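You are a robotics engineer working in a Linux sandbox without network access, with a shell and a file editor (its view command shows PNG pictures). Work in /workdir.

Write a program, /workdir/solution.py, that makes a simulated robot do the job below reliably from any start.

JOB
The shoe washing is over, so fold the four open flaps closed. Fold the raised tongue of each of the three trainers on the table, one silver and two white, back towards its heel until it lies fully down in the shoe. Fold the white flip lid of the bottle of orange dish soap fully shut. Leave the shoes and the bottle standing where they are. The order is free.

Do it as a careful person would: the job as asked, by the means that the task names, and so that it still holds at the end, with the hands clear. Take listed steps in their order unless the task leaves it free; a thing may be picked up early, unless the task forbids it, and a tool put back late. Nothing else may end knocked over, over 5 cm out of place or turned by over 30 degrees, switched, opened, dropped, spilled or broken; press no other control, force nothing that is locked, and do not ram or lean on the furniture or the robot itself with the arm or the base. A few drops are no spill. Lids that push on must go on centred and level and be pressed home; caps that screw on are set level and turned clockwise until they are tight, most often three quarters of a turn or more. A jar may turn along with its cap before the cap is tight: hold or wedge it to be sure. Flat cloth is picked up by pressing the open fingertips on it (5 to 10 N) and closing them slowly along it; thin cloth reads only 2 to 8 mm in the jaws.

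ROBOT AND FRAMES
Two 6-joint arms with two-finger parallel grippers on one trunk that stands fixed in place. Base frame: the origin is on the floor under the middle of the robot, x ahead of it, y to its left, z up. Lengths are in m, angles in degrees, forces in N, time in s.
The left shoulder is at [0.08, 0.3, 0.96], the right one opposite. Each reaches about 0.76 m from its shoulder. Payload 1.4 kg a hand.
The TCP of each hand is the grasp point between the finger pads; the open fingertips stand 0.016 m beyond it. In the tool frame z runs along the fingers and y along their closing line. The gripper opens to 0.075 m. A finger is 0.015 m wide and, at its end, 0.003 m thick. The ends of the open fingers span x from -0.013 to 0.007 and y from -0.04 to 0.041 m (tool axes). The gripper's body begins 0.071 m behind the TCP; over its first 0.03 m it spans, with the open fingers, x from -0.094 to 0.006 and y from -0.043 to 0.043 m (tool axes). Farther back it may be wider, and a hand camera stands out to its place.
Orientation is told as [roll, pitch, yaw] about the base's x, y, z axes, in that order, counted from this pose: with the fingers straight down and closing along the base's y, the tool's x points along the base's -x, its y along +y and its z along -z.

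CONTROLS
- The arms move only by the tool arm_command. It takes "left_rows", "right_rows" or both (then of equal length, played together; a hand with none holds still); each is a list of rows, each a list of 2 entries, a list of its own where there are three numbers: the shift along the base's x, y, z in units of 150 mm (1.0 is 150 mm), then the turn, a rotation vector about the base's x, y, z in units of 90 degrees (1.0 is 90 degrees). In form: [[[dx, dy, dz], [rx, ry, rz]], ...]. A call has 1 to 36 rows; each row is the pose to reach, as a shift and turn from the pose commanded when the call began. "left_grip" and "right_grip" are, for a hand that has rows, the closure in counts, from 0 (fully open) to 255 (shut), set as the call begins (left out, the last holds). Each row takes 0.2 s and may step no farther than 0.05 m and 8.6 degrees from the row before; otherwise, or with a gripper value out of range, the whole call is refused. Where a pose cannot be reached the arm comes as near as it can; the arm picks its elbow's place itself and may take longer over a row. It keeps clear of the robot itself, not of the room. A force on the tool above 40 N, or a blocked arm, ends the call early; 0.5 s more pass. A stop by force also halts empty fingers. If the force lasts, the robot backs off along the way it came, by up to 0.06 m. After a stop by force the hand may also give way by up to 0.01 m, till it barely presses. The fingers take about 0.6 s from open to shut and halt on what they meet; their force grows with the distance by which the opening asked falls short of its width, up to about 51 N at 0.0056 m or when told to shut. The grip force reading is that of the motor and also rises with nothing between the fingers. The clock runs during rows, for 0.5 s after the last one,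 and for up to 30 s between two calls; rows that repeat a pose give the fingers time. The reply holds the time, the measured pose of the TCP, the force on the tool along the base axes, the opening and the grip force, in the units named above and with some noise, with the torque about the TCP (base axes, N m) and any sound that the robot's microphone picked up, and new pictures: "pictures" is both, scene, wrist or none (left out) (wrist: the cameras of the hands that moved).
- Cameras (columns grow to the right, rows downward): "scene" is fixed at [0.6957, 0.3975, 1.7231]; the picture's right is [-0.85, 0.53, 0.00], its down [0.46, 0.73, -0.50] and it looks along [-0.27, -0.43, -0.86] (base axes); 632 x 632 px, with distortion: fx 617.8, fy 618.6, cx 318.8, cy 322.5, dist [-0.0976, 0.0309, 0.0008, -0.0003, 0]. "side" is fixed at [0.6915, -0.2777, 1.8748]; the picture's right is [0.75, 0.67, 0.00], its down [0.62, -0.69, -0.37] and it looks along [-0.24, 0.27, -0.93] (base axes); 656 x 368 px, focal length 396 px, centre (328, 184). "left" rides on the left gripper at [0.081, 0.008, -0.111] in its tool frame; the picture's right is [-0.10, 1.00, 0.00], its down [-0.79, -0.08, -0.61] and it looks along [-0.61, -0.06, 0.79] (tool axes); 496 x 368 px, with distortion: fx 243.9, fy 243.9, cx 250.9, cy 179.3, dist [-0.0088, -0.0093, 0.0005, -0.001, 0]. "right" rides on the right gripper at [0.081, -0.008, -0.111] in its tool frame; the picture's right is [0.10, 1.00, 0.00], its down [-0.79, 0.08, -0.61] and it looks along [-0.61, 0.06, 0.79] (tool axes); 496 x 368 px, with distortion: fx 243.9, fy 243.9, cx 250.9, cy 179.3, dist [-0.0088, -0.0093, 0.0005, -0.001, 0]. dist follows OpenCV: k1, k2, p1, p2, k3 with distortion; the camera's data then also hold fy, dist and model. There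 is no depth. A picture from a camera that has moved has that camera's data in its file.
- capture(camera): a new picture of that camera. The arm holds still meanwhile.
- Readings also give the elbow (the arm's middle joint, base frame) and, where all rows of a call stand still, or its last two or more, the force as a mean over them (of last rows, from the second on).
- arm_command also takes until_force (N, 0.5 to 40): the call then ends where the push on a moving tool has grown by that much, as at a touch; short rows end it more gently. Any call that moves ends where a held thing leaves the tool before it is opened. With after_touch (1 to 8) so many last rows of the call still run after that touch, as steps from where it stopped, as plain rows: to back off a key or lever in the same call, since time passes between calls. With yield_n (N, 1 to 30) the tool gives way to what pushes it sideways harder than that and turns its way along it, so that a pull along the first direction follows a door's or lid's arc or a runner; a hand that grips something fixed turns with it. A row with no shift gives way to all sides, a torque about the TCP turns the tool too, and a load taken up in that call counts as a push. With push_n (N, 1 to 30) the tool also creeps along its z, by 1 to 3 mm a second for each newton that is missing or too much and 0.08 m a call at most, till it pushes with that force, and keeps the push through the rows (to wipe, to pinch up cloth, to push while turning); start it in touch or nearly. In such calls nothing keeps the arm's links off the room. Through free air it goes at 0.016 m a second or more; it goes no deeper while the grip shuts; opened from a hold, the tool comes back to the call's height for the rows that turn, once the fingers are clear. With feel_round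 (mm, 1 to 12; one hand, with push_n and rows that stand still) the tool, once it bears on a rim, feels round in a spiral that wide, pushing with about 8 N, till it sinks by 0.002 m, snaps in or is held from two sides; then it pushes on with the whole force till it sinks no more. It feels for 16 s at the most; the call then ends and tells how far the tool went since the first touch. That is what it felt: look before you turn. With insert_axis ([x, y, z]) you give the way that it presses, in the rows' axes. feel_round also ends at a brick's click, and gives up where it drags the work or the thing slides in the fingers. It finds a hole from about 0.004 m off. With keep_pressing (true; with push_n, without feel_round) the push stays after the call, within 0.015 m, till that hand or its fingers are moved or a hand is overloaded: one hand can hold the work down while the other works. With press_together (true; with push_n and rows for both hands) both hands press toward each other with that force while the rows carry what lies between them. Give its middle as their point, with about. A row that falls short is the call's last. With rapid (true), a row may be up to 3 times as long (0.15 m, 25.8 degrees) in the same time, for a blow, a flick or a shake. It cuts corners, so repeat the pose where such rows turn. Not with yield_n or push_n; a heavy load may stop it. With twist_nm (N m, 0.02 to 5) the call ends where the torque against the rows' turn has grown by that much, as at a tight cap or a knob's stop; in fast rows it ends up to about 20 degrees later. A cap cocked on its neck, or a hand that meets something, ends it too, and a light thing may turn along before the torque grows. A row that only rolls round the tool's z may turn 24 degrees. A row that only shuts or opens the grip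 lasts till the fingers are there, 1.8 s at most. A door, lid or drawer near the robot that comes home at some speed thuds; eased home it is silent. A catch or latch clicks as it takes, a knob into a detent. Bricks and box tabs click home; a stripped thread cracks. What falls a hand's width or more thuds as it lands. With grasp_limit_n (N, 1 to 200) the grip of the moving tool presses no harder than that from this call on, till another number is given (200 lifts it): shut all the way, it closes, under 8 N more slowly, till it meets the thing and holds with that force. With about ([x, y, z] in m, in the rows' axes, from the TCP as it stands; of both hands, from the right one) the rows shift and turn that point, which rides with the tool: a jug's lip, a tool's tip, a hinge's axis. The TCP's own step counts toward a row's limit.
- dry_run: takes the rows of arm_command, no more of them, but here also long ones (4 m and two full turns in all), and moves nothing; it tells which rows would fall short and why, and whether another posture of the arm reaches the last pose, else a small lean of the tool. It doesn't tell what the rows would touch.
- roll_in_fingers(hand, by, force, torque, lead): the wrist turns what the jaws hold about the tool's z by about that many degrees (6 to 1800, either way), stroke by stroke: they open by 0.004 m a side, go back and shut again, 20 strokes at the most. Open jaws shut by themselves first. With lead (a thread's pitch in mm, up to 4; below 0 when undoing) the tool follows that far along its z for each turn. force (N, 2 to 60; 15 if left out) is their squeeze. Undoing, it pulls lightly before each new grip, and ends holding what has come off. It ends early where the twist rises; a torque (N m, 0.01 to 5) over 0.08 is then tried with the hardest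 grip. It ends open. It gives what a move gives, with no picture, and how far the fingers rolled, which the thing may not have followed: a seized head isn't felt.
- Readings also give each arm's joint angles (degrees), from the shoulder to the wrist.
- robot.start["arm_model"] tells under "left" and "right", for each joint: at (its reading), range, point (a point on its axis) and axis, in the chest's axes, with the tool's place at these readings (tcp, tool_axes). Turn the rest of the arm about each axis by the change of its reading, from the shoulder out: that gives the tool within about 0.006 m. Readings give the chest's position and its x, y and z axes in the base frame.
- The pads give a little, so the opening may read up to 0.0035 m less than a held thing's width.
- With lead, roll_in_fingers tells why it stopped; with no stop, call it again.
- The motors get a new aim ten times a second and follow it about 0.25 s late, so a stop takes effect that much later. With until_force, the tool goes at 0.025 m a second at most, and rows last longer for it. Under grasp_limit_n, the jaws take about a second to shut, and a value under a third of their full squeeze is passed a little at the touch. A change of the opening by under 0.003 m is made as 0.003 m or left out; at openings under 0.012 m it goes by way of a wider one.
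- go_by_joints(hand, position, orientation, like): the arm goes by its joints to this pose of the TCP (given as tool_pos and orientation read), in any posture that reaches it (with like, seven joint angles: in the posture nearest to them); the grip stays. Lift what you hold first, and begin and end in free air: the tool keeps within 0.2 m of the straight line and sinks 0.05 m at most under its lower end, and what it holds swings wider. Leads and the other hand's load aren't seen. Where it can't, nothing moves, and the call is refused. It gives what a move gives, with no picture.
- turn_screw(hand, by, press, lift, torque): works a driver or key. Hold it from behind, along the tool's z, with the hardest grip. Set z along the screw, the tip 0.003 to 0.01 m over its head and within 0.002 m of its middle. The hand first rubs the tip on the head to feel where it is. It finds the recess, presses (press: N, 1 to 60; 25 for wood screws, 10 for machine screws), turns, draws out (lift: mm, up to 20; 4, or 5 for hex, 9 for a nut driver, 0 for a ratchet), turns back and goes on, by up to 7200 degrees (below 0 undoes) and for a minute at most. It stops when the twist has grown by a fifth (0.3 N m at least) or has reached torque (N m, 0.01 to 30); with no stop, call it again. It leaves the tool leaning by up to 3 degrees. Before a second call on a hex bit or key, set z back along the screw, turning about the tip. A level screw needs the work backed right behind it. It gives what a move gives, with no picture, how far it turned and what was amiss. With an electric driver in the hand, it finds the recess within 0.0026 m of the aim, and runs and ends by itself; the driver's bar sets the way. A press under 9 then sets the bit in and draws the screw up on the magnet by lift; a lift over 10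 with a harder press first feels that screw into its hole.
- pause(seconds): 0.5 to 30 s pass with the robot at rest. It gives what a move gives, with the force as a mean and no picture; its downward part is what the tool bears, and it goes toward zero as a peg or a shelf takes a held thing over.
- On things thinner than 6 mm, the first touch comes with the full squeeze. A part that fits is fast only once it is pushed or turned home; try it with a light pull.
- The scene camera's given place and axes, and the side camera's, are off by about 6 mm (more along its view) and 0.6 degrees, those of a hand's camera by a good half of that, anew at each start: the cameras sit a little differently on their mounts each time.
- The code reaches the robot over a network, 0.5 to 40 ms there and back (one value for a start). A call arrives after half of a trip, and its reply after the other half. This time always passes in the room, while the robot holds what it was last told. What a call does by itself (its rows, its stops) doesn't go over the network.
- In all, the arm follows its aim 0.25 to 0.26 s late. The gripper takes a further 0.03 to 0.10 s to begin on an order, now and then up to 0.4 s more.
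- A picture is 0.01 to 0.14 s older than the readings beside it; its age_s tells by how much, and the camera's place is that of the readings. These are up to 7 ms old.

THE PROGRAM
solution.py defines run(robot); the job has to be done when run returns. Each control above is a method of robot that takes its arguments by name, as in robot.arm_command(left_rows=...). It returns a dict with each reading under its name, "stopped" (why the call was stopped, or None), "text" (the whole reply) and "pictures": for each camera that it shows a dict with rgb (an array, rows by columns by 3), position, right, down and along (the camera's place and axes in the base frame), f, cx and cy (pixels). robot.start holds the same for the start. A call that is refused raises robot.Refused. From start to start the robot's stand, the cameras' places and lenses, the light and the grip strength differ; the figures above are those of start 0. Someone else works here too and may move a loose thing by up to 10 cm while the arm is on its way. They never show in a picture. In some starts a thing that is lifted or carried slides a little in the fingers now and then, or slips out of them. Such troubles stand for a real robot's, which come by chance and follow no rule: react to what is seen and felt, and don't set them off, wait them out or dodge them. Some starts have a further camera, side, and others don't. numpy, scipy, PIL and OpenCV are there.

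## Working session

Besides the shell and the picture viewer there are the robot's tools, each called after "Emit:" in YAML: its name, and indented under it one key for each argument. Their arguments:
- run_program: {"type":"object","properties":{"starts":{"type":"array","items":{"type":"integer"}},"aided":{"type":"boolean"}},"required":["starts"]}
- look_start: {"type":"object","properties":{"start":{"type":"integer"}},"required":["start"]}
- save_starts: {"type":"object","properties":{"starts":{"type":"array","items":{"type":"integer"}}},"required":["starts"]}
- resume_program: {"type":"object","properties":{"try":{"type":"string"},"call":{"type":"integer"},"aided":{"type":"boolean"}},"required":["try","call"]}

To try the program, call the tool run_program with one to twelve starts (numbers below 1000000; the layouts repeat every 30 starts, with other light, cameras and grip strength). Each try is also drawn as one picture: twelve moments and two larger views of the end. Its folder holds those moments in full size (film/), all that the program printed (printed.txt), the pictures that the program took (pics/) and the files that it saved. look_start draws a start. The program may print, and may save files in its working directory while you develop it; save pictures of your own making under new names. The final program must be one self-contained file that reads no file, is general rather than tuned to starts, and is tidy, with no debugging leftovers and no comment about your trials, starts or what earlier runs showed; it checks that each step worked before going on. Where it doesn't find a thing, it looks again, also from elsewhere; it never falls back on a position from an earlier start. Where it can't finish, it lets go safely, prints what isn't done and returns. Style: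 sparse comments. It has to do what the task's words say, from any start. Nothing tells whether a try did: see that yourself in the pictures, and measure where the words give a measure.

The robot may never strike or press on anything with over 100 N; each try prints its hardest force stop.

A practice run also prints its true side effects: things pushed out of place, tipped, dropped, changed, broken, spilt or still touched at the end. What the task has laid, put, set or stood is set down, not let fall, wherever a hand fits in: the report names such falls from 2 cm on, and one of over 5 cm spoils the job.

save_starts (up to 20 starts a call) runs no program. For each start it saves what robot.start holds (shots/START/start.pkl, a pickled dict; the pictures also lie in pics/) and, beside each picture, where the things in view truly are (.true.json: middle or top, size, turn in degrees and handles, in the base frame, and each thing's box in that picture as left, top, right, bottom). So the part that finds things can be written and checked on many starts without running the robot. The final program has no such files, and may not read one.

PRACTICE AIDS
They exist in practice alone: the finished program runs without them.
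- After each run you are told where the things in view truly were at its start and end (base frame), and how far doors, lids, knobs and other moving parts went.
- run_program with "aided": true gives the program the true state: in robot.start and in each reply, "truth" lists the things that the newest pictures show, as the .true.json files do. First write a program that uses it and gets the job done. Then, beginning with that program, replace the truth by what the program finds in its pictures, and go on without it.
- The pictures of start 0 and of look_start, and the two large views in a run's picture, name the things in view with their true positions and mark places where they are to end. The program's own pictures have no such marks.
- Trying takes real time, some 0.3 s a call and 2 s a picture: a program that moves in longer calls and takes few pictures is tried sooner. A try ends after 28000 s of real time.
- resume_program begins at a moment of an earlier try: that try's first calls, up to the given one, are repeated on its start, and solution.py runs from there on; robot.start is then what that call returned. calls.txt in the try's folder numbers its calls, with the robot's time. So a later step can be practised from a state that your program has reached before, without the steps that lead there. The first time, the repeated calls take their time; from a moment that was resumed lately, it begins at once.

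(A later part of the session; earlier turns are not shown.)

```bash
cd /workdir; cat > /tmp/summ.py <<'E'
import pickle,json,glob,numpy as np
for s in range(40):
    d=pickle.load(open(f'shots/{s}/start.pkl','rb'))
    T={}
    for f in glob.glob(f'shots/{s}/pics/*.true.json'):
        for t in json.load(open(f))['things']: T[t['name']]=t
    p=d['pictures']
    print('==',s,list(p),p['scene']['position'],p['scene']['rgb'].shape,p['scene']['f'],p['left']['rgb'].shape,p['left']['f'],'L',d['left_tool_pos'],'R',d['right_tool_pos'],d['chest position'])
    for n,t in sorted(T.items()):
        if 'pivot' in t: print('   ',n,t['pivot'],t['axis'],t['now'],t['handles'])
        else: print('   ',n,t['centre'],t['yaw'],t['size'],t['foot_top_z'])
E
python3 /tmp/summ.py | head -230
```

```text
== 0 ['scene', 'right', 'left', 'side'] [0.6957 0.3975 1.7231] (632, 632, 3) 617.8 (368, 496, 3) 243.9 L [0.3941, 0.2994, 0.8895] R [0.3291, -0.535, 0.8868] [-0.0001, 0.0, 0.9601]
    dish soap bottle [0.6, 0.28, 0.843] 90.0 [0.084, 0.054, 0.247] [0.72, 0.967]
    dish soap flip lid [0.6, 0.299, 0.968] [-1.0, 0.0, 0.0] 88.0 [[0.6, 0.304, 1.005]]
    green brush pot [0.75, 0.418, 0.763] 90.0 [0.094, 0.092, 0.085] [0.72, 0.805]
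    red brush pot [0.732, 0.518, 0.763] 90.0 [0.094, 0.092, 0.085] [0.72, 0.805]
    silver trainer [0.622, -0.301, 0.775] -180.0 [0.266, 0.104, 0.109] [0.72, 0.829]
    silver trainer tongue [0.563, -0.3, 0.779] [0.0, -1.0, 0.0] 100.1 [[0.501, -0.3, 0.841]]
    white left trainer tongue [0.564, -0.1, 0.777] [0.0, -1.0, 0.0] 70.0 [[0.542, -0.1, 0.862]]
    white right trainer [0.622, 0.099, 0.774] -180.0 [0.26, 0.102, 0.108] [0.72, 0.828]
    white right trainer tongue [0.564, 0.1, 0.778] [0.0, -1.0, 0.0] 70.0 [[0.542, 0.1, 0.862]]
== 1 ['scene', 'right', 'left', 'side'] [ 1.2507 -0.1127  1.8028] (632, 632, 3) 769.2 (368, 496, 3) 243.9 L [0.3027, 0.3008, 0.8946] R [0.3974, -0.3004, 0.8854] [0.0001, -0.0001, 0.9599]
    dish soap bottle [0.5, 0.28, 0.843] 90.0 [0.084, 0.054, 0.247] [0.72, 0.967]
    dish soap flip lid [0.5, 0.299, 0.968] [-1.0, 0.0, 0.0] 88.0 [[0.5, 0.304, 1.005]]
    green brush pot [0.65, 0.418, 0.763] 90.0 [0.094, 0.092, 0.085] [0.72, 0.805]
    red brush pot [0.632, 0.518, 0.763] 90.0 [0.094, 0.092, 0.085] [0.72, 0.805]
    silver trainer [0.522, -0.301, 0.775] -180.0 [0.266, 0.104, 0.109] [0.72, 0.829]
    silver trainer tongue [0.463, -0.3, 0.779] [0.0, -1.0, 0.0] 100.1 [[0.401, -0.3, 0.841]]
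    white left trainer [0.522, -0.099, 0.774] 180.0 [0.26, 0.102, 0.108] [0.72, 0.828]
    white left trainer tongue [0.464, -0.1, 0.777] [0.0, -1.0, 0.0] 70.0 [[0.442, -0.1, 0.862]]
    white right trainer [0.522, 0.099, 0.774] -180.0 [0.26, 0.102, 0.108] [0.72, 0.828]
    white right trainer tongue [0.464, 0.1, 0.778] [0.0, -1.0, 0.0] 70.0 [[0.442, 0.1, 0.862]]
== 2 ['scene', 'right', 'left', 'side'] [0.9747 0.218  1.6245] (632, 632, 3) 551.5 (368, 496, 3) 243.9 L [0.3994, 0.3003, 0.8855] R [0.3282, -0.5354, 0.8866] [-0.0001, -0.0001, 0.9602]
    dish soap bottle [0.55, 0.28, 0.843] 90.0 [0.084, 0.054, 0.247] [0.72, 0.967]
    dish soap flip lid [0.55, 0.299, 0.968] [-1.0, 0.0, 0.0] 88.0 [[0.55, 0.304, 1.005]]
    green brush pot [0.7, 0.418, 0.763] 90.0 [0.094, 0.092, 0.085] [0.72, 0.805]
    red brush pot [0.682, 0.518, 0.763] 90.0 [0.094, 0.092, 0.085] [0.72, 0.805]
    silver trainer [0.572, -0.301, 0.775] -180.0 [0.266, 0.104, 0.109] [0.72, 0.829]
    silver trainer tongue [0.513, -0.3, 0.779] [0.0, -1.0, 0.0] 100.1 [[0.451, -0.3, 0.841]]
    white left trainer tongue [0.514, -0.1, 0.777] [0.0, -1.0, 0.0] 70.0 [[0.492, -0.1, 0.862]]
    white right trainer [0.572, 0.099, 0.774] -180.0 [0.26, 0.102, 0.108] [0.72, 0.828]
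    white right trainer tongue [0.514, 0.1, 0.778] [0.0, -1.0, 0.0] 70.0 [[0.492, 0.1, 0.862]]
== 3 ['scene', 'right', 'left', 'side'] [ 0.8493 -0.7489  1.5234] (632, 632, 3) 672.1 (368, 496, 3) 243.9 L [0.3967, 0.301, 0.8856] R [0.3288, -0.5356, 0.8867] [-0.0, 0.0002, 0.9601]
    dish soap bottle [0.6, 0.28, 0.843] 90.0 [0.084, 0.054, 0.247] [0.72, 0.967]
    dish soap flip lid [0.6, 0.299, 0.968] [-1.0, 0.0, 0.0] 88.0 [[0.6, 0.304, 1.005]]
    green brush pot [0.75, 0.418, 0.763] 90.0 [0.094, 0.092, 0.085] [0.72, 0.805]
    red brush pot [0.732, 0.518, 0.763] 90.0 [0.094, 0.092, 0.085] [0.72, 0.805]
    silver trainer [0.622, -0.301, 0.775] -180.0 [0.266, 0.104, 0.109] [0.72, 0.829]
    silver trainer tongue [0.563, -0.3, 0.779] [0.0, -1.0, 0.0] 100.1 [[0.501, -0.3, 0.841]]
    white left trainer tongue [0.564, -0.1, 0.777] [0.0, -1.0, 0.0] 70.0 [[0.542, -0.1, 0.862]]
    white right trainer [0.622, 0.099, 0.774] -180.0 [0.26, 0.102, 0.108] [0.72, 0.828]
    white right trainer tongue [0.564, 0.1, 0.778] [0.0, -1.0, 0.0] 70.0 [[0.542, 0.1, 0.862]]
== 4 ['scene', 'right', 'left', 'side'] [1.0732 0.0988 1.45  ] (632, 632, 3) 528.2 (368, 496, 3) 243.9 L [0.3069, 0.2987, 0.8858] R [0.3971, -0.3, 0.8851] [0.0001, 0.0001, 0.9601]
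    dish soap bottle [0.5, 0.28, 0.843] 90.0 [0.084, 0.054, 0.247] [0.72, 0.967]
    dish soap flip lid [0.5, 0.299, 0.968] [-1.0, 0.0, 0.0] 88.0 [[0.5, 0.304, 1.005]]
    green brush pot [0.65, 0.418, 0.763] 90.0 [0.094, 0.092, 0.085] [0.72, 0.805]
    red brush pot [0.632, 0.518, 0.763] 90.0 [0.094, 0.092, 0.085] [0.72, 0.805]
    silver trainer [0.522, -0.301, 0.775] -180.0 [0.266, 0.104, 0.109] [0.72, 0.829]
    silver trainer tongue [0.463, -0.3, 0.779] [0.0, -1.0, 0.0] 100.1 [[0.401, -0.3, 0.841]]
    white left trainer [0.522, -0.099, 0.774] 180.0 [0.26, 0.102, 0.108] [0.72, 0.828]
    white left trainer tongue [0.464, -0.1, 0.777] [0.0, -1.0, 0.0] 70.0 [[0.442, -0.1, 0.862]]
    white right trainer [0.522, 0.099, 0.774] -180.0 [0.26, 0.102, 0.108] [0.72, 0.828]
    white right trainer tongue [0.464, 0.1, 0.778] [0.0, -1.0, 0.0] 70.0 [[0.442, 0.1, 0.862]]
== 5 ['scene', 'right', 'left', 'side'] [1.035  0.2711 1.5218] (632, 632, 3) 549.5 (368, 496, 3) 243.9 L [0.3969, 0.3001, 0.886] R [0.3283, -0.5354, 0.8872] [-0.0001, -0.0, 0.9601]
    dish soap bottle [0.55, 0.28, 0.843] 90.0 [0.084, 0.054, 0.247] [0.72, 0.967]
    dish soap flip lid [0.55, 0.299, 0.968] [-1.0, 0.0, 0.0] 88.0 [[0.55, 0.304, 1.005]]
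    green brush pot [0.7, 0.418, 0.763] 90.0 [0.094, 0.092, 0.085] [0.72, 0.805]
    red brush pot [0.682, 0.518, 0.763] 90.0 [0.094, 0.092, 0.085] [0.72, 0.805]
    silver trainer [0.572, -0.301, 0.775] -180.0 [0.266, 0.104, 0.109] [0.72, 0.829]
    silver trainer tongue [0.513, -0.3, 0.779] [0.0, -1.0, 0.0] 100.1 [[0.451, -0.3, 0.841]]
    white left trainer tongue [0.514, -0.1, 0.777] [0.0, -1.0, 0.0] 70.0 [[0.492, -0.1, 0.862]]
    white right trainer [0.572, 0.099, 0.774] -180.0 [0.26, 0.102, 0.108] [0.72, 0.828]
    white right trainer tongue [0.514, 0.1, 0.778] [0.0, -1.0, 0.0] 70.0 [[0.492, 0.1, 0.862]]
== 6 ['scene', 'right', 'left', 'side'] [ 0.9453 -0.6423  1.5599] (632, 632, 3) 651.2 (368, 496, 3) 243.9 L [0.3981, 0.303, 0.886] R [0.3276, -0.5362, 0.8869] [-0.0, -0.0002, 0.96]
    dish soap bottle [0.6, 0.28, 0.843] 90.0 [0.084, 0.054, 0.247] [0.72, 0.967]
    dish soap flip lid [0.6, 0.299, 0.968] [-1.0, 0.0, 0.0] 88.0 [[0.6, 0.304, 1.005]]
    green brush pot [0.75, 0.418, 0.763] 90.0 [0.094, 0.092, 0.085] [0.72, 0.805]
    red brush pot [0.732, 0.518, 0.763] 90.0 [0.094, 0.092, 0.085] [0.72, 0.805]
    silver trainer [0.622, -0.301, 0.775] -180.0 [0.266, 0.104, 0.109] [0.72, 0.829]
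    silver trainer tongue [0.563, -0.3, 0.779] [0.0, -1.0, 0.0] 100.1 [[0.501, -0.3, 0.841]]
    white left trainer tongue [0.564, -0.1, 0.777] [0.0, -1.0, 0.0] 70.0 [[0.542, -0.1, 0.862]]
    white right trainer [0.622, 0.099, 0.774] -180.0 [0.26, 0.102, 0.108] [0.72, 0.828]
    white right trainer tongue [0.564, 0.1, 0.778] [0.0, -1.0, 0.0] 70.0 [[0.542, 0.1, 0.862]]
== 7 ['scene', 'right', 'left', 'side'] [0.7203 0.3227 1.7174] (632, 632, 3) 566.2 (368, 496, 3) 243.9 L [0.3061, 0.3, 0.8855] R [0.3975, -0.2991, 0.8851] [-0.0001, -0.0001, 0.9599]
    dish soap bottle [0.5, 0.28, 0.843] 90.0 [0.084, 0.054, 0.247] [0.72, 0.967]
    dish soap flip lid [0.5, 0.299, 0.968] [-1.0, 0.0, 0.0] 88.0 [[0.5, 0.304, 1.005]]
    green brush pot [0.65, 0.418, 0.763] 90.0 [0.094, 0.092, 0.085] [0.72, 0.805]
    red brush pot [0.632, 0.518, 0.763] 90.0 [0.094, 0.092, 0.085] [0.72, 0.805]
    silver trainer [0.522, -0.301, 0.775] -180.0 [0.266, 0.104, 0.109] [0.72, 0.829]
    silver trainer tongue [0.463, -0.3, 0.779] [0.0, -1.0, 0.0] 100.1 [[0.401, -0.3, 0.841]]
    white left trainer [0.522, -0.099, 0.774] 180.0 [0.26, 0.102, 0.108] [0.72, 0.828]
    white left trainer tongue [0.464, -0.1, 0.777] [0.0, -1.0, 0.0] 70.0 [[0.442, -0.1, 0.862]]
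    white right trainer [0.522, 0.099, 0.774] -180.0 [0.26, 0.102, 0.108] [0.72, 0.828]
    white right trainer tongue [0.464, 0.1, 0.778] [0.0, -1.0, 0.0] 70.0 [[0.442, 0.1, 0.862]]
== 8 ['scene', 'right', 'left', 'side'] [1.124  0.1225 1.4902] (632, 632, 3) 545.0 (368, 496, 3) 243.9 L [0.3964, 0.2999, 0.8855] R [0.3284, -0.5365, 0.8877] [0.0001, 0.0002, 0.9598]
    dish soap bottle [0.55, 0.28, 0.843] 90.0 [0.084, 0.054, 0.247] [0.72, 0.967]
    dish soap flip lid [0.55, 0.299, 0.968] [-1.0, 0.0, 0.0] 88.0 [[0.55, 0.304, 1.005]]
    green brush pot [0.7, 0.418, 0.763] 90.0 [0.094, 0.092, 0.085] [0.72, 0.805]
    red brush pot [0.682, 0.518, 0.763] 90.0 [0.094, 0.092, 0.085] [0.72, 0.805]
    silver trainer [0.572, -0.301, 0.775] -180.0 [0.266, 0.104, 0.109] [0.72, 0.829]
    silver trainer tongue [0.513, -0.3, 0.779] [0.0, -1.0, 0.0] 100.1 [[0.451, -0.3, 0.841]]
    white left trainer tongue [0.514, -0.1, 0.777] [0.0, -1.0, 0.0] 70.0 [[0.492, -0.1, 0.862]]
    white right trainer [0.572, 0.099, 0.774] -180.0 [0.26, 0.102, 0.108] [0.72, 0.828]
    white right trainer tongue [0.514, 0.1, 0.778] [0.0, -1.0, 0.0] 70.0 [[0.492, 0.1, 0.862]]
== 9 ['scene', 'right', 'left', 'side'] [0.7692 0.4994 1.6015] (632, 632, 3) 613.1 (368, 496, 3) 243.9 L [0.397, 0.3025, 0.8852] R [0.3273, -0.5356, 0.8866] [0.0001, -0.0, 0.9601]
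    dish soap bottle [0.6, 0.28, 0.843] 90.0 [0.084, 0.054, 0.247] [0.72, 0.967]
    dish soap flip lid [0.6, 0.299, 0.968] [-1.0, 0.0, 0.0] 88.0 [[0.6, 0.304, 1.005]]
    green brush pot [0.75, 0.418, 0.763] 90.0 [0.094, 0.092, 0.085] [0.72, 0.805]
    red brush pot [0.732, 0.518, 0.763] 90.0 [0.094, 0.092, 0.085] [0.72, 0.805]
    silver trainer [0.622, -0.301, 0.775] -180.0 [0.266, 0.104, 0.109] [0.72, 0.829]
    silver trainer tongue [0.563, -0.3, 0.779] [0.0, -1.0, 0.0] 100.1 [[0.501, -0.3, 0.841]]
    white left trainer tongue [0.564, -0.1, 0.777] [0.0, -1.0, 0.0] 70.0 [[0.542, -0.1, 0.862]]
    white right trainer [0.622, 0.099, 0.774] -180.0 [0.26, 0.102, 0.108] [0.72, 0.828]
    white right trainer tongue [0.564, 0.1, 0.778] [0.0, -1.0, 0.0] 70.0 [[0.542, 0.1, 0.862]]
== 10 ['scene', 'right', 'left', 'side'] [ 1.0283 -0.1916  1.4903] (632, 632, 3) 553.5 (368, 496, 3) 243.9 L [0.3062, 0.3003, 0.8857] R [0.3978, -0.3008, 0.8852] [0.0001, -0.0, 0.96]
    dish soap bottle [0.5, 0.28, 0.843] 90.0 [0.084, 0.054, 0.247] [0.72, 0.967]
    dish soap flip lid [0.5, 0.299, 0.968] [-1.0, 0.0, 0.0] 88.0 [[0.5, 0.304, 1.005]]
    green brush pot [0.65, 0.418, 0.763] 90.0 [0.094, 0.092, 0.085] [0.72, 0.805]
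    red brush pot [0.632, 0.518, 0.763] 90.0 [0.094, 0.092, 0.085] [0.72, 0.805]
    silver trainer [0.522, -0.301, 0.775] -180.0 [0.266, 0.104, 0.109] [0.72, 0.829]
    silver trainer tongue [0.463, -0.3, 0.779] [0.0, -1.0, 0.0] 100.1 [[0.401, -0.3, 0.841]]
    white left trainer [0.522, -0.099, 0.774] 180.0 [0.26, 0.102, 0.108] [0.72, 0.828]
    white left trainer tongue [0.464, -0.1, 0.777] [0.0, -1.0, 0.0] 70.0 [[0.442, -0.1, 0.862]]
    white right trainer [0.522, 0.099, 0.774] -180.0 [0.26, 0.102, 0.108] [0.72, 0.828]
    white right trainer tongue [0.464, 0.1, 0.778] [0.0, -1.0, 0.0] 70.0 [[0.442, 0.1, 0.862]]
== 11 ['scene', 'right', 'left', 'side'] [ 0.8764 -0.3162  1.7518] (632, 632, 3) 575.8 (368, 496, 3) 243.9 L [0.3943, 0.2987, 0.8931] R [0.3284, -0.5362, 0.887] [0.0, -0.0001, 0.96]
    dish soap bottle [0.55, 0.28, 0.843] 90.0 [0.084, 0.054, 0.247] [0.72, 0.967]
    dish soap flip lid [0.55, 0.299, 0.968] [-1.0, 0.0, 0.0] 88.0 [[0.55, 0.304, 1.005]]
    green brush pot [0.7, 0.418, 0.763] 90.0 [0.094, 0.092, 0.085] [0.72, 0.805]
    red brush pot [0.682, 0.518, 0.763] 90.0 [0.094, 0.092, 0.085] [0.72, 0.805]
    silver trainer [0.572, -0.301, 0.775] -180.0 [0.266, 0.104, 0.109] [0.72, 0.829]
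    silver trainer tongue [0.513, -0.3, 0.779] [0.0, -1.0, 0.0] 100.1 [[0.451, -0.3, 0.841]]
    white left trainer tongue [0.514, -0.1, 0.777] [0.0, -1.0, 0.0] 70.0 [[0.492, -0.1, 0.862]]
    white right trainer [0.572, 0.099, 0.774] -180.0 [0.26, 0.102, 0.108] [0.72, 0.828]
    white right trainer tongue [0.514, 0.1, 0.778] [0.0, -1.0, 0.0] 70.0 [[0.492, 0.1, 0.862]]
== 12 ['scene', 'right', 'left', 'side'] [ 1.152  -0.1584  1.5819] (632, 632, 3) 591.2 (368, 496, 3) 243.9 L [0.3989, 0.301, 0.8857] R [0.3278, -0.5358, 0.8866] [0.0002, -0.0002, 0.9599]
    dish soap bottle [0.6, 0.28, 0.843] 90.0 [0.084, 0.054, 0.247] [0.72, 0.967]
    dish soap flip lid [0.6, 0.299, 0.968] [-1.0, 0.0, 0.0] 88.0 [[0.6, 0.304, 1.005]]
    green brush pot [0.75, 0.418, 0.763] 90.0 [0.094, 0.092, 0.085] [0.72, 0.805]
    red brush pot [0.732, 0.518, 0.763] 90.0 [0.094, 0.092, 0.085] [0.72, 0.805]
    silver trainer [0.622, -0.301, 0.775] -180.0 [0.266, 0.104, 0.109] [0.72, 0.829]
    silver trainer tongue [0.563, -0.3, 0.779] [0.0, -1.0, 0.0] 100.1 [[0.501, -0.3, 0.841]]
    white left trainer tongue [0.564, -0.1, 0.777] [0.0, -1.0, 0.0] 70.0 [[0.542, -0.1, 0.862]]
    white right trainer [0.622, 0.099, 0.774] -180.0 [0.26, 0.102, 0.108] [0.72, 0.828]
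    white right trainer tongue [0.564, 0.1, 0.778] [0.0, -1.0, 0.0] 70.0 [[0.542, 0.1, 0.862]]
== 13 ['scene', 'right', 'left', 'side'] [0.9508 0.7298 1.7613] (632, 632, 3) 769.2 (368, 496, 3) 243.9 L [0.3088, 0.3004, 0.8878] R [0.3981, -0.2989, 0.8858] [-0.0, -0.0, 0.96]
    dish soap bottle [0.5, 0.28, 0.843] 90.0 [0.084, 0.054, 0.247] [0.72, 0.967]
    dish soap flip lid [0.5, 0.299, 0.968] [-1.0, 0.0, 0.0] 88.0 [[0.5, 0.304, 1.005]]
    green brush pot [0.65, 0.418, 0.763] 90.0 [0.094, 0.092, 0.085] [0.72, 0.805]
    red brush pot [0.632, 0.518, 0.763] 90.0 [0.094, 0.092, 0.085] [0.72, 0.805]
    silver trainer [0.522, -0.301, 0.775] -180.0 [0.266, 0.104, 0.109] [0.72, 0.829]
    silver trainer tongue [0.463, -0.3, 0.779] [0.0, -1.0, 0.0] 100.1 [[0.401, -0.3, 0.841]]
    white left trainer [0.522, -0.099, 0.774] 180.0 [0.26, 0.102, 0.108] [0.72, 0.828]
    white left trainer tongue [0.464, -0.1, 0.777] [0.0, -1.0, 0.0] 70.0 [[0.442, -0.1, 0.862]]
    white right trainer [0.522, 0.099, 0.774] -180.0 [0.26, 0.102, 0.108] [0.72, 0.828]
    white right trainer tongue [0.464, 0.1, 0.778] [0.0, -1.0, 0.0] 70.0 [[0.442, 0.1, 0.862]]
== 14 ['scene', 'right', 'left', 'side'] [ 1.0354 -0.4625  1.5523] (632, 632, 3) 605.5 (368, 496, 3) 243.9 L [0.3948, 0.2998, 0.8874] R [0.3281, -0.536, 0.8865] [0.0001, 0.0, 0.9601]
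    dish soap bottle [0.55, 0.28, 0.843] 90.0 [0.084, 0.054, 0.247] [0.72, 0.967]
    dish soap flip lid [0.55, 0.299, 0.968] [-1.0, 0.0, 0.0] 88.0 [[0.55, 0.304, 1.005]]
    green brush pot [0.7, 0.418, 0.763] 90.0 [0.094, 0.092, 0.085] [0.72, 0.805]
    red brush pot [0.682, 0.518, 0.763] 90.0 [0.094, 0.092, 0.085] [0.72, 0.805]
    silver trainer [0.572, -0.301, 0.775] -180.0 [0.266, 0.104, 0.109] [0.72, 0.829]
    silver trainer tongue [0.513, -0.3, 0.779] [0.0, -1.0, 0.0] 100.1 [[0.451, -0.3, 0.841]]
    white left trainer tongue [0.514, -0.1, 0.777] [0.0, -1.0, 0.0] 70.0 [[0.492, -0.1, 0.862]]
    white right trainer [0.572, 0.099, 0.774] -180.0 [0.26, 0.102, 0.108] [0.72, 0.828]
    white right trainer tongue [0.514, 0.1, 0.778] [0.0, -1.0, 0.0] 70.0 [[0.492, 0.1, 0.862]]
== 15 ['scene', 'right', 'left', 'side'] [ 0.6841 -0.7689  1.6015] (632, 632, 3) 653.4 (368, 496, 3) 243.9 L [0.3978, 0.3032, 0.8852] R [0.3274, -0.5363, 0.8865] [-0.0001, -0.0002, 0.9601]
    dish soap bottle [0.6, 0.28, 0.843] 90.0 [0.084, 0.054, 0.247] [0.72, 0.967]
    dish soap flip lid [0.6, 0.299, 0.968] [-1.0, 0.0, 0.0] 88.0 [[0.6, 0.304, 1.005]]
    green brush pot [0.75, 0.418, 0.763] 90.0 [0.094, 0.092, 0.085] [0.72, 0.805]
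    red brush pot [0.732, 0.518, 0.763] 90.0 [0.094, 0.092, 0.085] [0.72, 0.805]
    silver trainer [0.622, -0.301, 0.775] -180.0 [0.266, 0.104, 0.109] [0.72, 0.829]
    silver trainer tongue [0.563, -0.3, 0.779] [0.0, -1.0, 0.0] 100.1 [[0.501, -0.3, 0.841]]
    white left trainer tongue [0.564, -0.1, 0.777] [0.0, -1.0, 0.0] 70.0 [[0.542, -0.1, 0.862]]
    white right trainer [0.622, 0.099, 0.774] -180.0 [0.26, 0.102, 0.108] [0.72, 0.828]
    white right trainer tongue [0.564, 0.1, 0.778] [0.0, -1.0, 0.0] 70.0 [[0.542, 0.1, 0.862]]
== 16 ['scene', 'right', 'left', 'side'] [1.319  0.1835 1.6995] (632, 632, 3) 769.2 (368, 496, 3) 243.9 L [0.3067, 0.2982, 0.8862] R [0.3951, -0.3007, 0.8856] [-0.0, -0.0, 0.96]
    dish soap bottle [0.5, 0.28, 0.843] 90.0 [0.084, 0.054, 0.247] [0.72, 0.967]
    dish soap flip lid [0.5, 0.299, 0.968] [-1.0, 0.0, 0.0] 88.0 [[0.5, 0.304, 1.005]]
    green brush pot [0.65, 0.418, 0.763] 90.0 [0.094, 0.092, 0.085] [0.72, 0.805]
    red brush pot [0.632, 0.518, 0.763] 90.0 [0.094, 0.092, 0.085] [0.72, 0.805]
    silver trainer [0.522, -0.301, 0.775] -180.0 [0.266, 0.104, 0.109] [0.72, 0.829]
    silver trainer tongue [0.463, -0.3, 0.779] [0.0, -1.0, 0.0] 100.1 [[0.401, -0.3, 0.841]]
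    white left trainer [0.522, -0.099, 0.774] 180.0 [0.26, 0.102, 0.108] [0.72, 0.828]
    white left trainer tongue [0.464, -0.1, 0.777] [0.0, -1.0, 0.0] 70.0 [[0.442, -0.1, 0.862]]
    white right trainer [0.522, 0.099, 0.774] -180.0 [0.26, 0.102, 0.108] [0.72, 0.828]
    white right trainer tongue [0.464, 0.1, 0.778] [0.0, -1.0, 0.0] 70.0 [[0.442, 0.1, 0.862]]
== 17 ['scene', 'right', 'left', 'side'] [0.7973 0.2849 1.7248] (632, 632, 3) 552.8 (368, 496, 3) 243.9 L [0.3974, 0.3017, 0.8855] R [0.3271, -0.5357, 0.8868] [-0.0, -0.0001, 0.9602]
    dish soap bottle [0.55, 0.28, 0.843] 90.0 [0.084, 0.054, 0.247] [0.72, 0.967]
    dish soap flip lid [0.55, 0.299, 0.968] [-1.0, 0.0, 0.0] 88.0 [[0.55, 0.304, 1.005]]
    green brush pot [0.7, 0.418, 0.763] 90.0 [0.094, 0.092, 0.085] [0.72, 0.805]
    red brush pot [0.682, 0.518, 0.763] 90.0 [0.094, 0.092, 0.085] [0.72, 0.805]
    silver trainer [0.572, -0.301, 0.775] -180.0 [0.266, 0.104, 0.109] [0.72, 0.829]
    silver trainer tongue [0.513, -0.3, 0.779] [0.0, -1.0, 0.0] 100.1 [[0.451, -0.3, 0.841]]
    white left trainer tongue [0.514, -0.1, 0.777] [0.0, -1.0, 0.0] 70.0 [[0.492, -0.1, 0.862]]
    white right trainer [0.572, 0.099, 0.774] -180.0 [0.26, 0.102, 0.108] [0.72, 0.828]
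    white right trainer tongue [0.514, 0.1, 0.778] [0.0, -1.0, 0.0] 70.0 [[0.492, 0.1, 0.862]]
== 18 ['scene', 'right', 'left', 'side'] [ 0.6911 -0.7502  1.6084] (632, 632, 3) 645.6 (368, 496, 3) 243.9 L [0.3963, 0.2997, 0.8875] R [0.3281, -0.5356, 0.8871] [0.0, 0.0001, 0.9601]
    dish soap bottle [0.6, 0.28, 0.843] 90.0 [0.084, 0.054, 0.247] [0.72, 0.967]
    dish soap flip lid [0.6, 0.299, 0.968] [-1.0, 0.0, 0.0] 88.0 [[0.6, 0.304, 1.005]]
    green brush pot [0.75, 0.418, 0.763] 90.0 [0.094, 0.092, 0.085] [0.72, 0.805]
    red brush pot [0.732, 0.518, 0.763] 90.0 [0.094, 0.092, 0.085] [0.72, 0.805]
    silver trainer [0.622, -0.301, 0.775] -180.0 [0.266, 0.104, 0.109] [0.72, 0.829]
    silver trainer tongue [0.563, -0.3, 0.779] [0.0, -1.0, 0.0] 100.1 [[0.501, -0.3, 0.841]]
    white left trainer tongue [0.564, -0.1, 0.777] [0.0, -1.0, 0.0] 70.0 [[0.542, -0.1, 0.862]]
    white right trainer [0.622, 0.099, 0.774] -180.0 [0.26, 0.102, 0.108] [0.72, 0.828]
    white right trainer tongue [0.564, 0.1, 0.778] [0.0, -1.0, 0.0] 70.0 [[0.542, 0.1, 0.862]]
== 19 ['scene', 'right', 'left', 'side'] [0.835  0.2495 1.674 ] (632, 632, 3) 544.4 (368, 496, 3) 243.9 L [0.3067, 0.2998, 0.8859] R [0.3994, -0.3004, 0.8852] [0.0001, 0.0, 0.9599]
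    dish soap bottle [0.5, 0.28, 0.843] 90.0 [0.084, 0.054, 0.247] [0.72, 0.967]
    dish soap flip lid [0.5, 0.299, 0.968] [-1.0, 0.0, 0.0] 88.0 [[0.5, 0.304, 1.005]]
    green brush pot [0.65, 0.418, 0.763] 90.0 [0.094, 0.092, 0.085] [0.72, 0.805]
    red brush pot [0.632, 0.518, 0.763] 90.0 [0.094, 0.092, 0.085] [0.72, 0.805]
    silver trainer [0.522, -0.301, 0.775] -180.0 [0.266, 0.104, 0.109] [0.72, 0.829]
    silver trainer tongue [0.463, -0.3, 0.779] [0.0, -1.0, 0.0] 100.1 [[0.401, -0.3, 0.841]]
    white left trainer [0.522, -0.099, 0.774] 180.0 [0.26, 0.102, 0.108] [0.72, 0.828]
    white left trainer tongue [0.464, -0.1, 0.777] [0.0, -1.0, 0.0] 70.0 [[0.442, -0.1, 0.862]]
    white right trainer [0.522, 0.099, 0.774] -180.0 [0.26, 0.102, 0.108] [0.72, 0.828]
    white right trainer tongue [0.464, 0.1, 0.778] [0.0, -1.0, 0.0] 70.0 [[0.442, 0.1, 0.862]]
== 20 ['scene', 'right', 'left', 'side'] [ 0.9667 -0.1266  1.7212] (632, 632, 3) 594.5 (368, 496, 3) 243.9 L [0.3996, 0.3011, 0.8853] R [0.3271, -0.5362, 0.8863] [0.0, -0.0001, 0.9601]
    dish soap bottle [0.55, 0.28, 0.843] 90.0 [0.084, 0.054, 0.247] [0.72, 0.967]
    dish soap flip lid [0.55, 0.299, 0.968] [-1.0, 0.0, 0.0] 88.0 [[0.55, 0.304, 1.005]]
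    green brush pot [0.7, 0.418, 0.763] 90.0 [0.094, 0.092, 0.085] [0.72, 0.805]
    red brush pot [0.682, 0.518, 0.763] 90.0 [0.094, 0.092, 0.085] [0.72, 0.805]
    silver trainer [0.572, -0.301, 0.775] -180.0 [0.266, 0.104, 0.109] [0.72, 0.829]
    silver trainer tongue [0.513, -0.3, 0.779] [0.0, -1.0, 0.0] 100.1 [[0.451, -0.3, 0.841]]
    white left trainer tongue [0.514, -0.1, 0.777] [0.0, -1.0, 0.0] 70.0 [[0.492, -0.1, 0.862]]
    white right trainer [0.572, 0.099, 0.774] -180.0 [0.26, 0.102, 0.108] [0.72, 0.828]
    white right trainer tongue [0.514, 0.1, 0.778] [0.0, -1.0, 0.0] 70.0 [[0.492, 0.1, 0.862]]
== 21 ['scene', 'right', 'left', 'side'] [0.9345 0.2695 1.5723] (632, 632, 3) 590.7 (368, 496, 3) 243.9 L [0.3068, 0.2998, 0.8865] R [0.3976, -0.3033, 0.8853] [-0.0, -0.0002, 0.9601]
    dish soap bottle [0.5, 0.28, 0.843] 90.0 [0.084, 0.054, 0.247] [0.72, 0.967]
    dish soap flip lid [0.5, 0.299, 0.968] [-1.0, 0.0, 0.0] 88.0 [[0.5, 0.304, 1.005]]
    green brush pot [0.65, 0.418, 0.763] 90.0 [0.094, 0.092, 0.085] [0.72, 0.805]
    red brush pot [0.632, 0.518, 0.763] 90.0 [0.094, 0.092, 0.085] [0.72, 0.805]
    silver trainer [0.522, -0.301, 0.775] -180.0 [0.266, 0.104, 0.109] [0.72, 0.829]
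    silver trainer tongue [0.463, -0.3, 0.779] [0.0, -1.0, 0.0] 100.1 [[0.401, -0.3, 0.841]]
    white left trainer [0.522, -0.099, 0.774] 180.0 [0.26, 0.102, 0.108] [0.72, 0.828]
    white left trainer tongue [0.464, -0.1, 0.777] [0.0, -1.0, 0.0] 70.0 [[0.442, -0.1, 0.862]]
    white right trainer [0.522, 0.099, 0.774] -180.0 [0.26, 0.102, 0.108] [0.72, 0.828]
    white right trainer tongue [0.464, 0.1, 0.778] [0.0, -1.0, 0.0] 70.0 [[0.442, 0.1, 0.862]]
== 22 ['scene', 'right', 'left', 'side'] [ 0.8212 -0.6833  1.5794] (632, 632, 3) 658.2 (368, 496, 3) 243.9 L [0.3971, 0.3, 0.8852] R [0.3274, -0.5366, 0.8865] [0.0, 0.0001, 0.9601]
    dish soap bottle [0.55, 0.28, 0.843] 90.0 [0.084, 0.054, 0.247] [0.72, 0.967]Traceback (most recent call last):
  File "/tmp/summ.py", line 11, in <module>
    else: print('   ',n,t['centre'],t['yaw'],t['size'],t['foot_top_z'])
          ~~~~~^^^^^^^^^^^^^^^^^^^^^^^^^^^^^^^^^^^^^^^^^^^^^^^^^^^^^^^^
BrokenPipeError: [Errno 32] Broken pipe
```

```bash
cd /workdir; cat > /tmp/summ.py <<'E'
import pickle,json,glob,numpy as np
for s in range(20,40):
    d=pickle.load(open(f'shots/{s}/start.pkl','rb'))
    T={}
    for f in glob.glob(f'shots/{s}/pics/*.true.json'):
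        for t in json.load(open(f))['things']: T[t['name']]=t
    p=d['pictures']
    print(s,len(p),p['scene']['position'],T['dish soap bottle']['centre'][:2],T['dish soap bottle']['yaw'],[ (T[n]['pivot'][:2],T[n]['now']) for n in sorted(T) if 'tongue' in n])
E
python3 /tmp/summ.py
python3 - <<'E'
import pickle,cv2,numpy as np
ims=[]
for s in range(12):
    d=pickle.load(open(f'/workdir/shots/{s}/start.pkl','rb'))
    ims.append(cv2.resize(d['pictures']['scene']['rgb'],(480,480),interpolation=cv2.INTER_AREA))
m=np.vstack([np.hstack(ims[i*4:i*4+4]) for i in range(3)])
cv2.imwrite('/tmp/m.png',m[...,::-1])
E
```

```text
20 4 [ 0.9667 -0.1266  1.7212] [0.55, 0.28] 90.0 [([0.513, -0.3], 100.1), ([0.514, -0.1], 70.0), ([0.514, 0.1], 70.0)]
21 4 [0.9345 0.2695 1.5723] [0.5, 0.28] 90.0 [([0.463, -0.3], 100.1), ([0.464, -0.1], 70.0), ([0.464, 0.1], 70.0)]
22 4 [ 0.8212 -0.6833  1.5794] [0.55, 0.28] 90.0 [([0.513, -0.3], 100.1), ([0.514, -0.1], 70.0), ([0.514, 0.1], 70.0)]
23 4 [0.7274 0.607  1.4821] [0.5, 0.28] 90.0 [([0.463, -0.3], 100.1), ([0.464, -0.1], 70.0), ([0.464, 0.1], 70.0)]
24 4 [ 1.0069 -0.1788  1.6761] [0.55, 0.28] 90.0 [([0.513, -0.3], 100.1), ([0.514, -0.1], 70.0), ([0.514, 0.1], 70.0)]
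25 4 [1.0193 0.2501 1.5554] [0.55, 0.28] 90.0 [([0.513, -0.3], 100.1), ([0.514, -0.1], 70.0), ([0.514, 0.1], 70.0)]
26 4 [ 1.0182 -0.57    1.4799] [0.55, 0.28] 90.0 [([0.513, -0.3], 100.1), ([0.514, -0.1], 70.0), ([0.514, 0.1], 70.0)]
27 4 [1.0187 0.2078 1.5847] [0.55, 0.28] 90.0 [([0.513, -0.3], 100.1), ([0.514, -0.1], 70.0), ([0.514, 0.1], 70.0)]
28 4 [ 0.7023 -0.7215  1.6138] [0.55, 0.28] 90.0 [([0.513, -0.3], 100.1), ([0.514, -0.1], 70.0), ([0.514, 0.1], 70.0)]
29 4 [0.6581 0.5162 1.6086] [0.55, 0.28] 90.0 [([0.513, -0.3], 100.1), ([0.514, -0.1], 70.0), ([0.514, 0.1], 70.0)]
30 4 [ 0.9975 -0.4602  1.6431] [0.6, 0.28] 90.0 [([0.563, -0.3], 100.1), ([0.564, -0.1], 70.0), ([0.564, 0.1], 70.0)]
31 4 [0.8529 0.3844 1.5881] [0.5, 0.28] 90.0 [([0.463, -0.3], 100.1), ([0.464, -0.1], 70.0), ([0.464, 0.1], 70.0)]
32 4 [0.7553 0.3669 1.693 ] [0.55, 0.28] 90.0 [([0.513, -0.3], 100.1), ([0.514, -0.1], 70.0), ([0.514, 0.1], 70.0)]
33 4 [1.1428 0.6761 1.6999] [0.6, 0.28] 90.0 [([0.563, -0.3], 100.1), ([0.564, -0.1], 70.0), ([0.564, 0.1], 70.0)]
34 4 [1.0424 0.0909 1.501 ] [0.5, 0.28] 90.0 [([0.463, -0.3], 100.1), ([0.464, -0.1], 70.0), ([0.464, 0.1], 70.0)]
35 4 [ 1.2157 -0.6752  1.7768] [0.55, 0.28] 90.0 [([0.513, -0.3], 100.1), ([0.514, -0.1], 70.0), ([0.514, 0.1], 70.0)]
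36 4 [ 0.9331 -0.3845  1.7356] [0.6, 0.28] 90.0 [([0.563, -0.3], 100.1), ([0.564, -0.1], 70.0), ([0.564, 0.1], 70.0)]
37 4 [0.7898 0.4542 1.5903] [0.5, 0.28] 90.0 [([0.463, -0.3], 100.1), ([0.464, -0.1], 70.0), ([0.464, 0.1], 70.0)]
38 4 [0.8932 0.065  1.7111] [0.55, 0.28] 90.0 [([0.513, -0.3], 100.1), ([0.514, -0.1], 70.0), ([0.514, 0.1], 70.0)]
39 4 [ 1.5223 -0.1168  1.6635] [0.6, 0.28] 90.0 [([0.563, -0.3], 100.1), ([0.564, -0.1], 70.0), ([0.564, 0.1], 70.0)]
```

View /tmp/m.png

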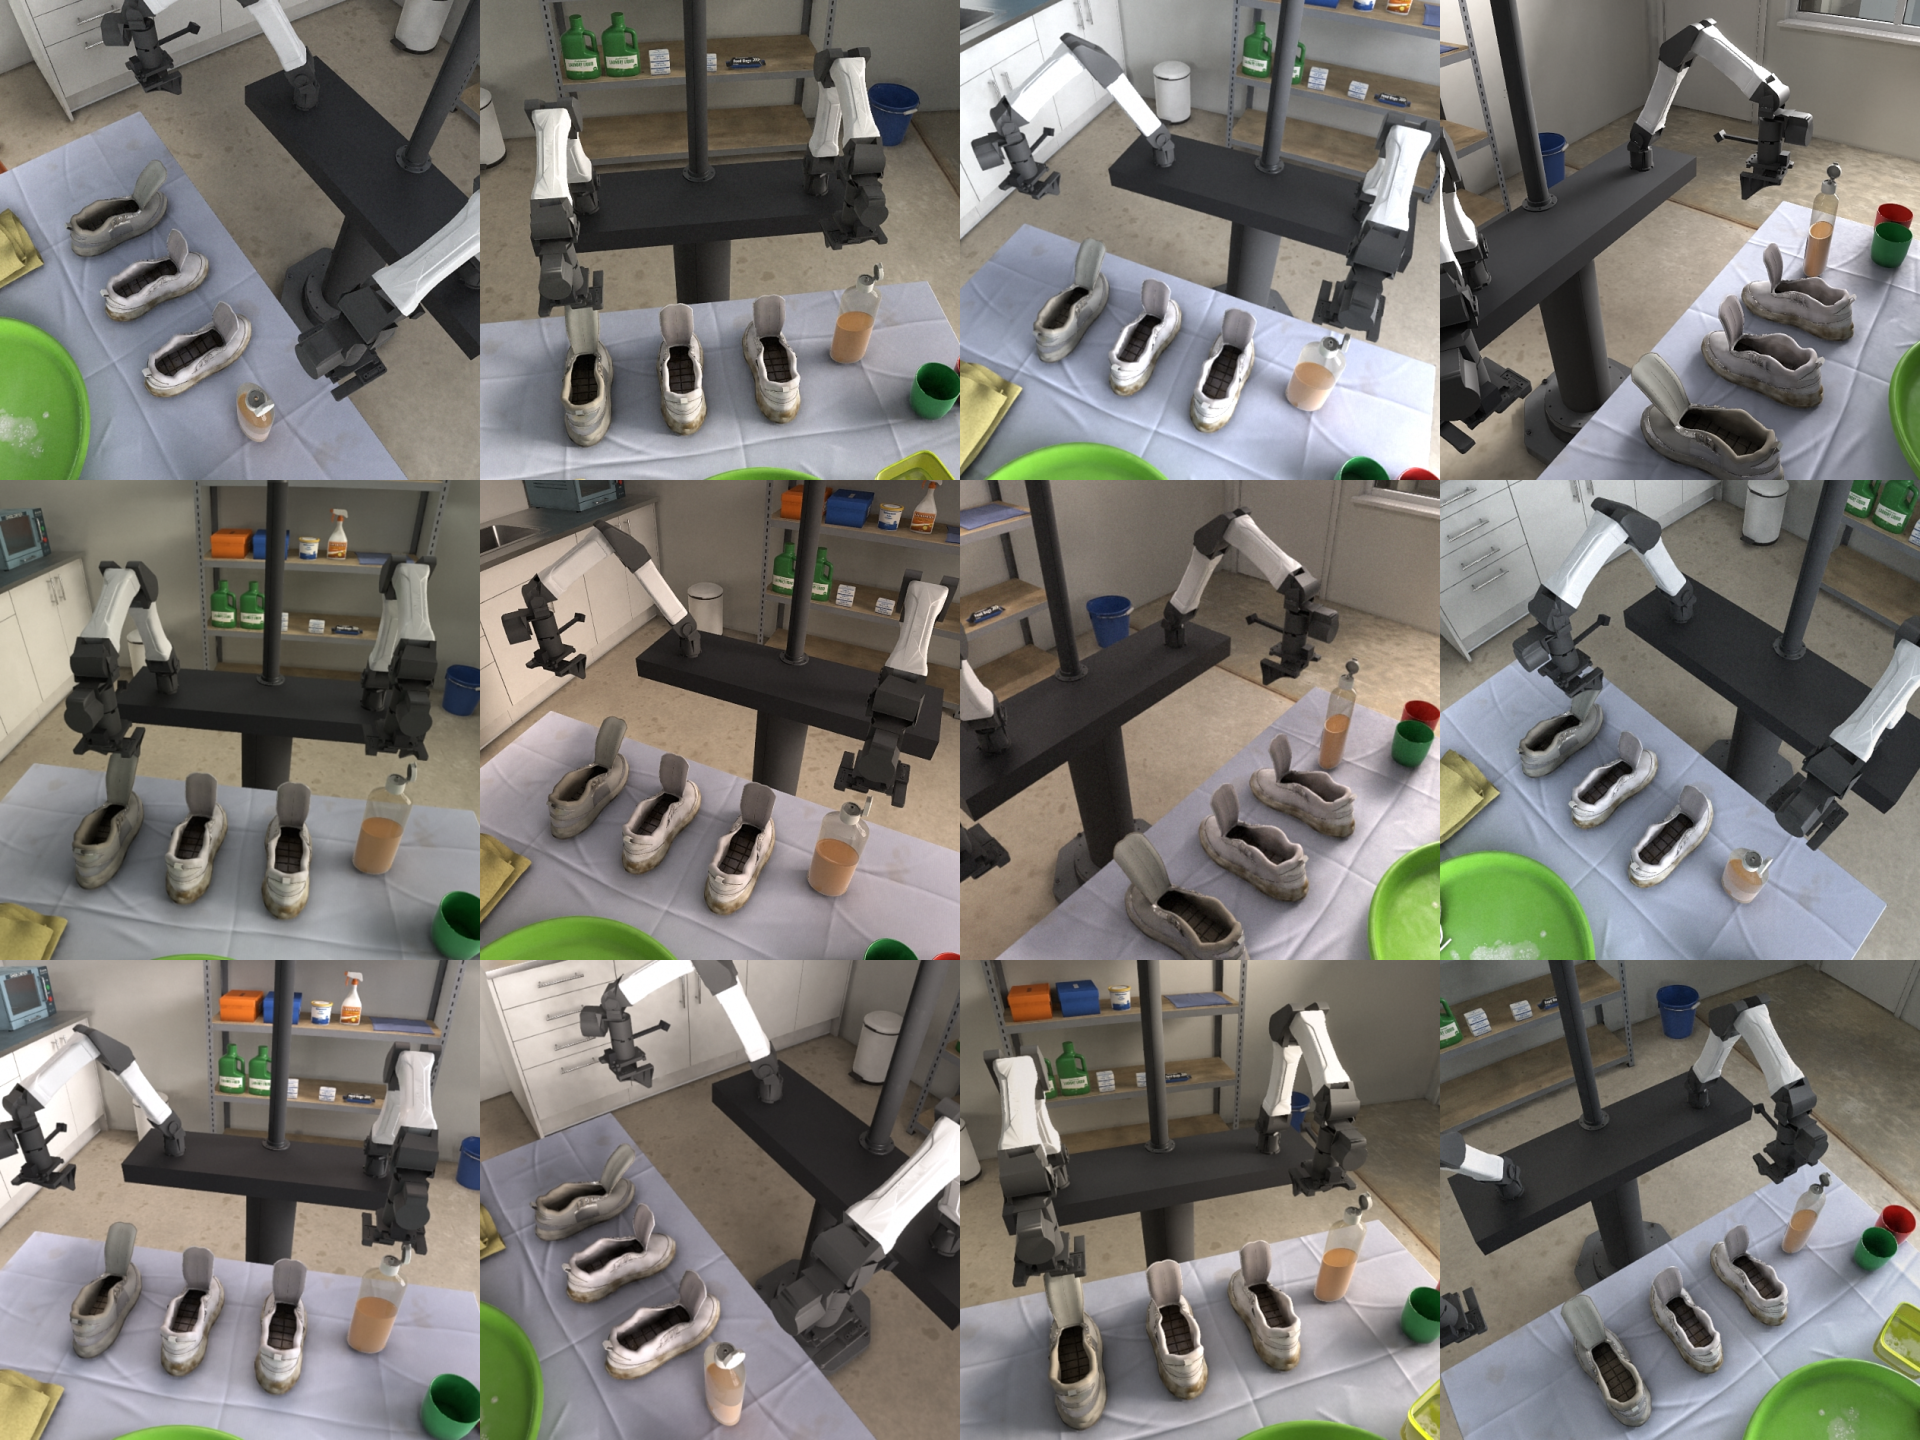

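```bash
cd /workdir; python3 - <<'E'
import pickle,cv2,numpy as np
ims=[]
for s in range(12):
    d=pickle.load(open(f'/workdir/shots/{s}/start.pkl','rb'))
    print(s,d['pictures']['side']['position'],d['pictures']['side']['rgb'].shape,d['pictures']['side']['f'],d['pictures']['side'].get('dist'))
    ims.append(cv2.resize(d['pictures']['side']['rgb'],(560,314),interpolation=cv2.INTER_AREA))
m=np.vstack([np.hstack(ims[i*3:i*3+3]) for i in range(4)])
cv2.imwrite('/tmp/m.png',m[...,::-1])
d=pickle.load(open(f'/workdir/shots/3/start.pkl','rb'))
a=cv2.resize(d['pictures']['scene']['rgb'][190:632,230:632],None,fx=2.2,fy=2.2,interpolation=cv2.INTER_CUBIC)
d=pickle.load(open(f'/workdir/shots/1/start.pkl','rb'))
b=cv2.resize(d['pictures']['scene']['rgb'][190:632,200:602],None,fx=2.2,fy=2.2,interpolation=cv2.INTER_CUBIC)
cv2.imwrite('/tmp/m2.png',np.hstack([a,b])[...,::-1])
E
```

```text
0 [ 0.6915 -0.2777  1.8748] (368, 656, 3) 395.8 None
1 [0.2724 0.0372 1.873 ] (368, 656, 3) 505.5 None
2 [ 0.4724 -0.0937  1.9206] (368, 656, 3) 375.8 None
3 [0.7074 0.2597 2.1927] (368, 656, 3) 505.5 None
4 [0.6205 0.1828 2.1802] (368, 656, 3) 505.5 None
5 [ 0.3351 -0.3217  1.8973] (368, 656, 3) 361.6 None
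6 [ 0.6227 -0.2241  1.9051] (368, 656, 3) 386.3 None
7 [0.163  0.1335 2.2058] (368, 656, 3) 505.5 None
8 [ 0.6461 -0.3229  1.8616] (368, 656, 3) 391.2 None
9 [0.5111 0.0515 1.9125] (368, 656, 3) 332.1 None
10 [0.2104 0.1849 2.2051] (368, 656, 3) 505.5 None
11 [0.5007 0.226  1.8497] (368, 656, 3) 379.6 None
```

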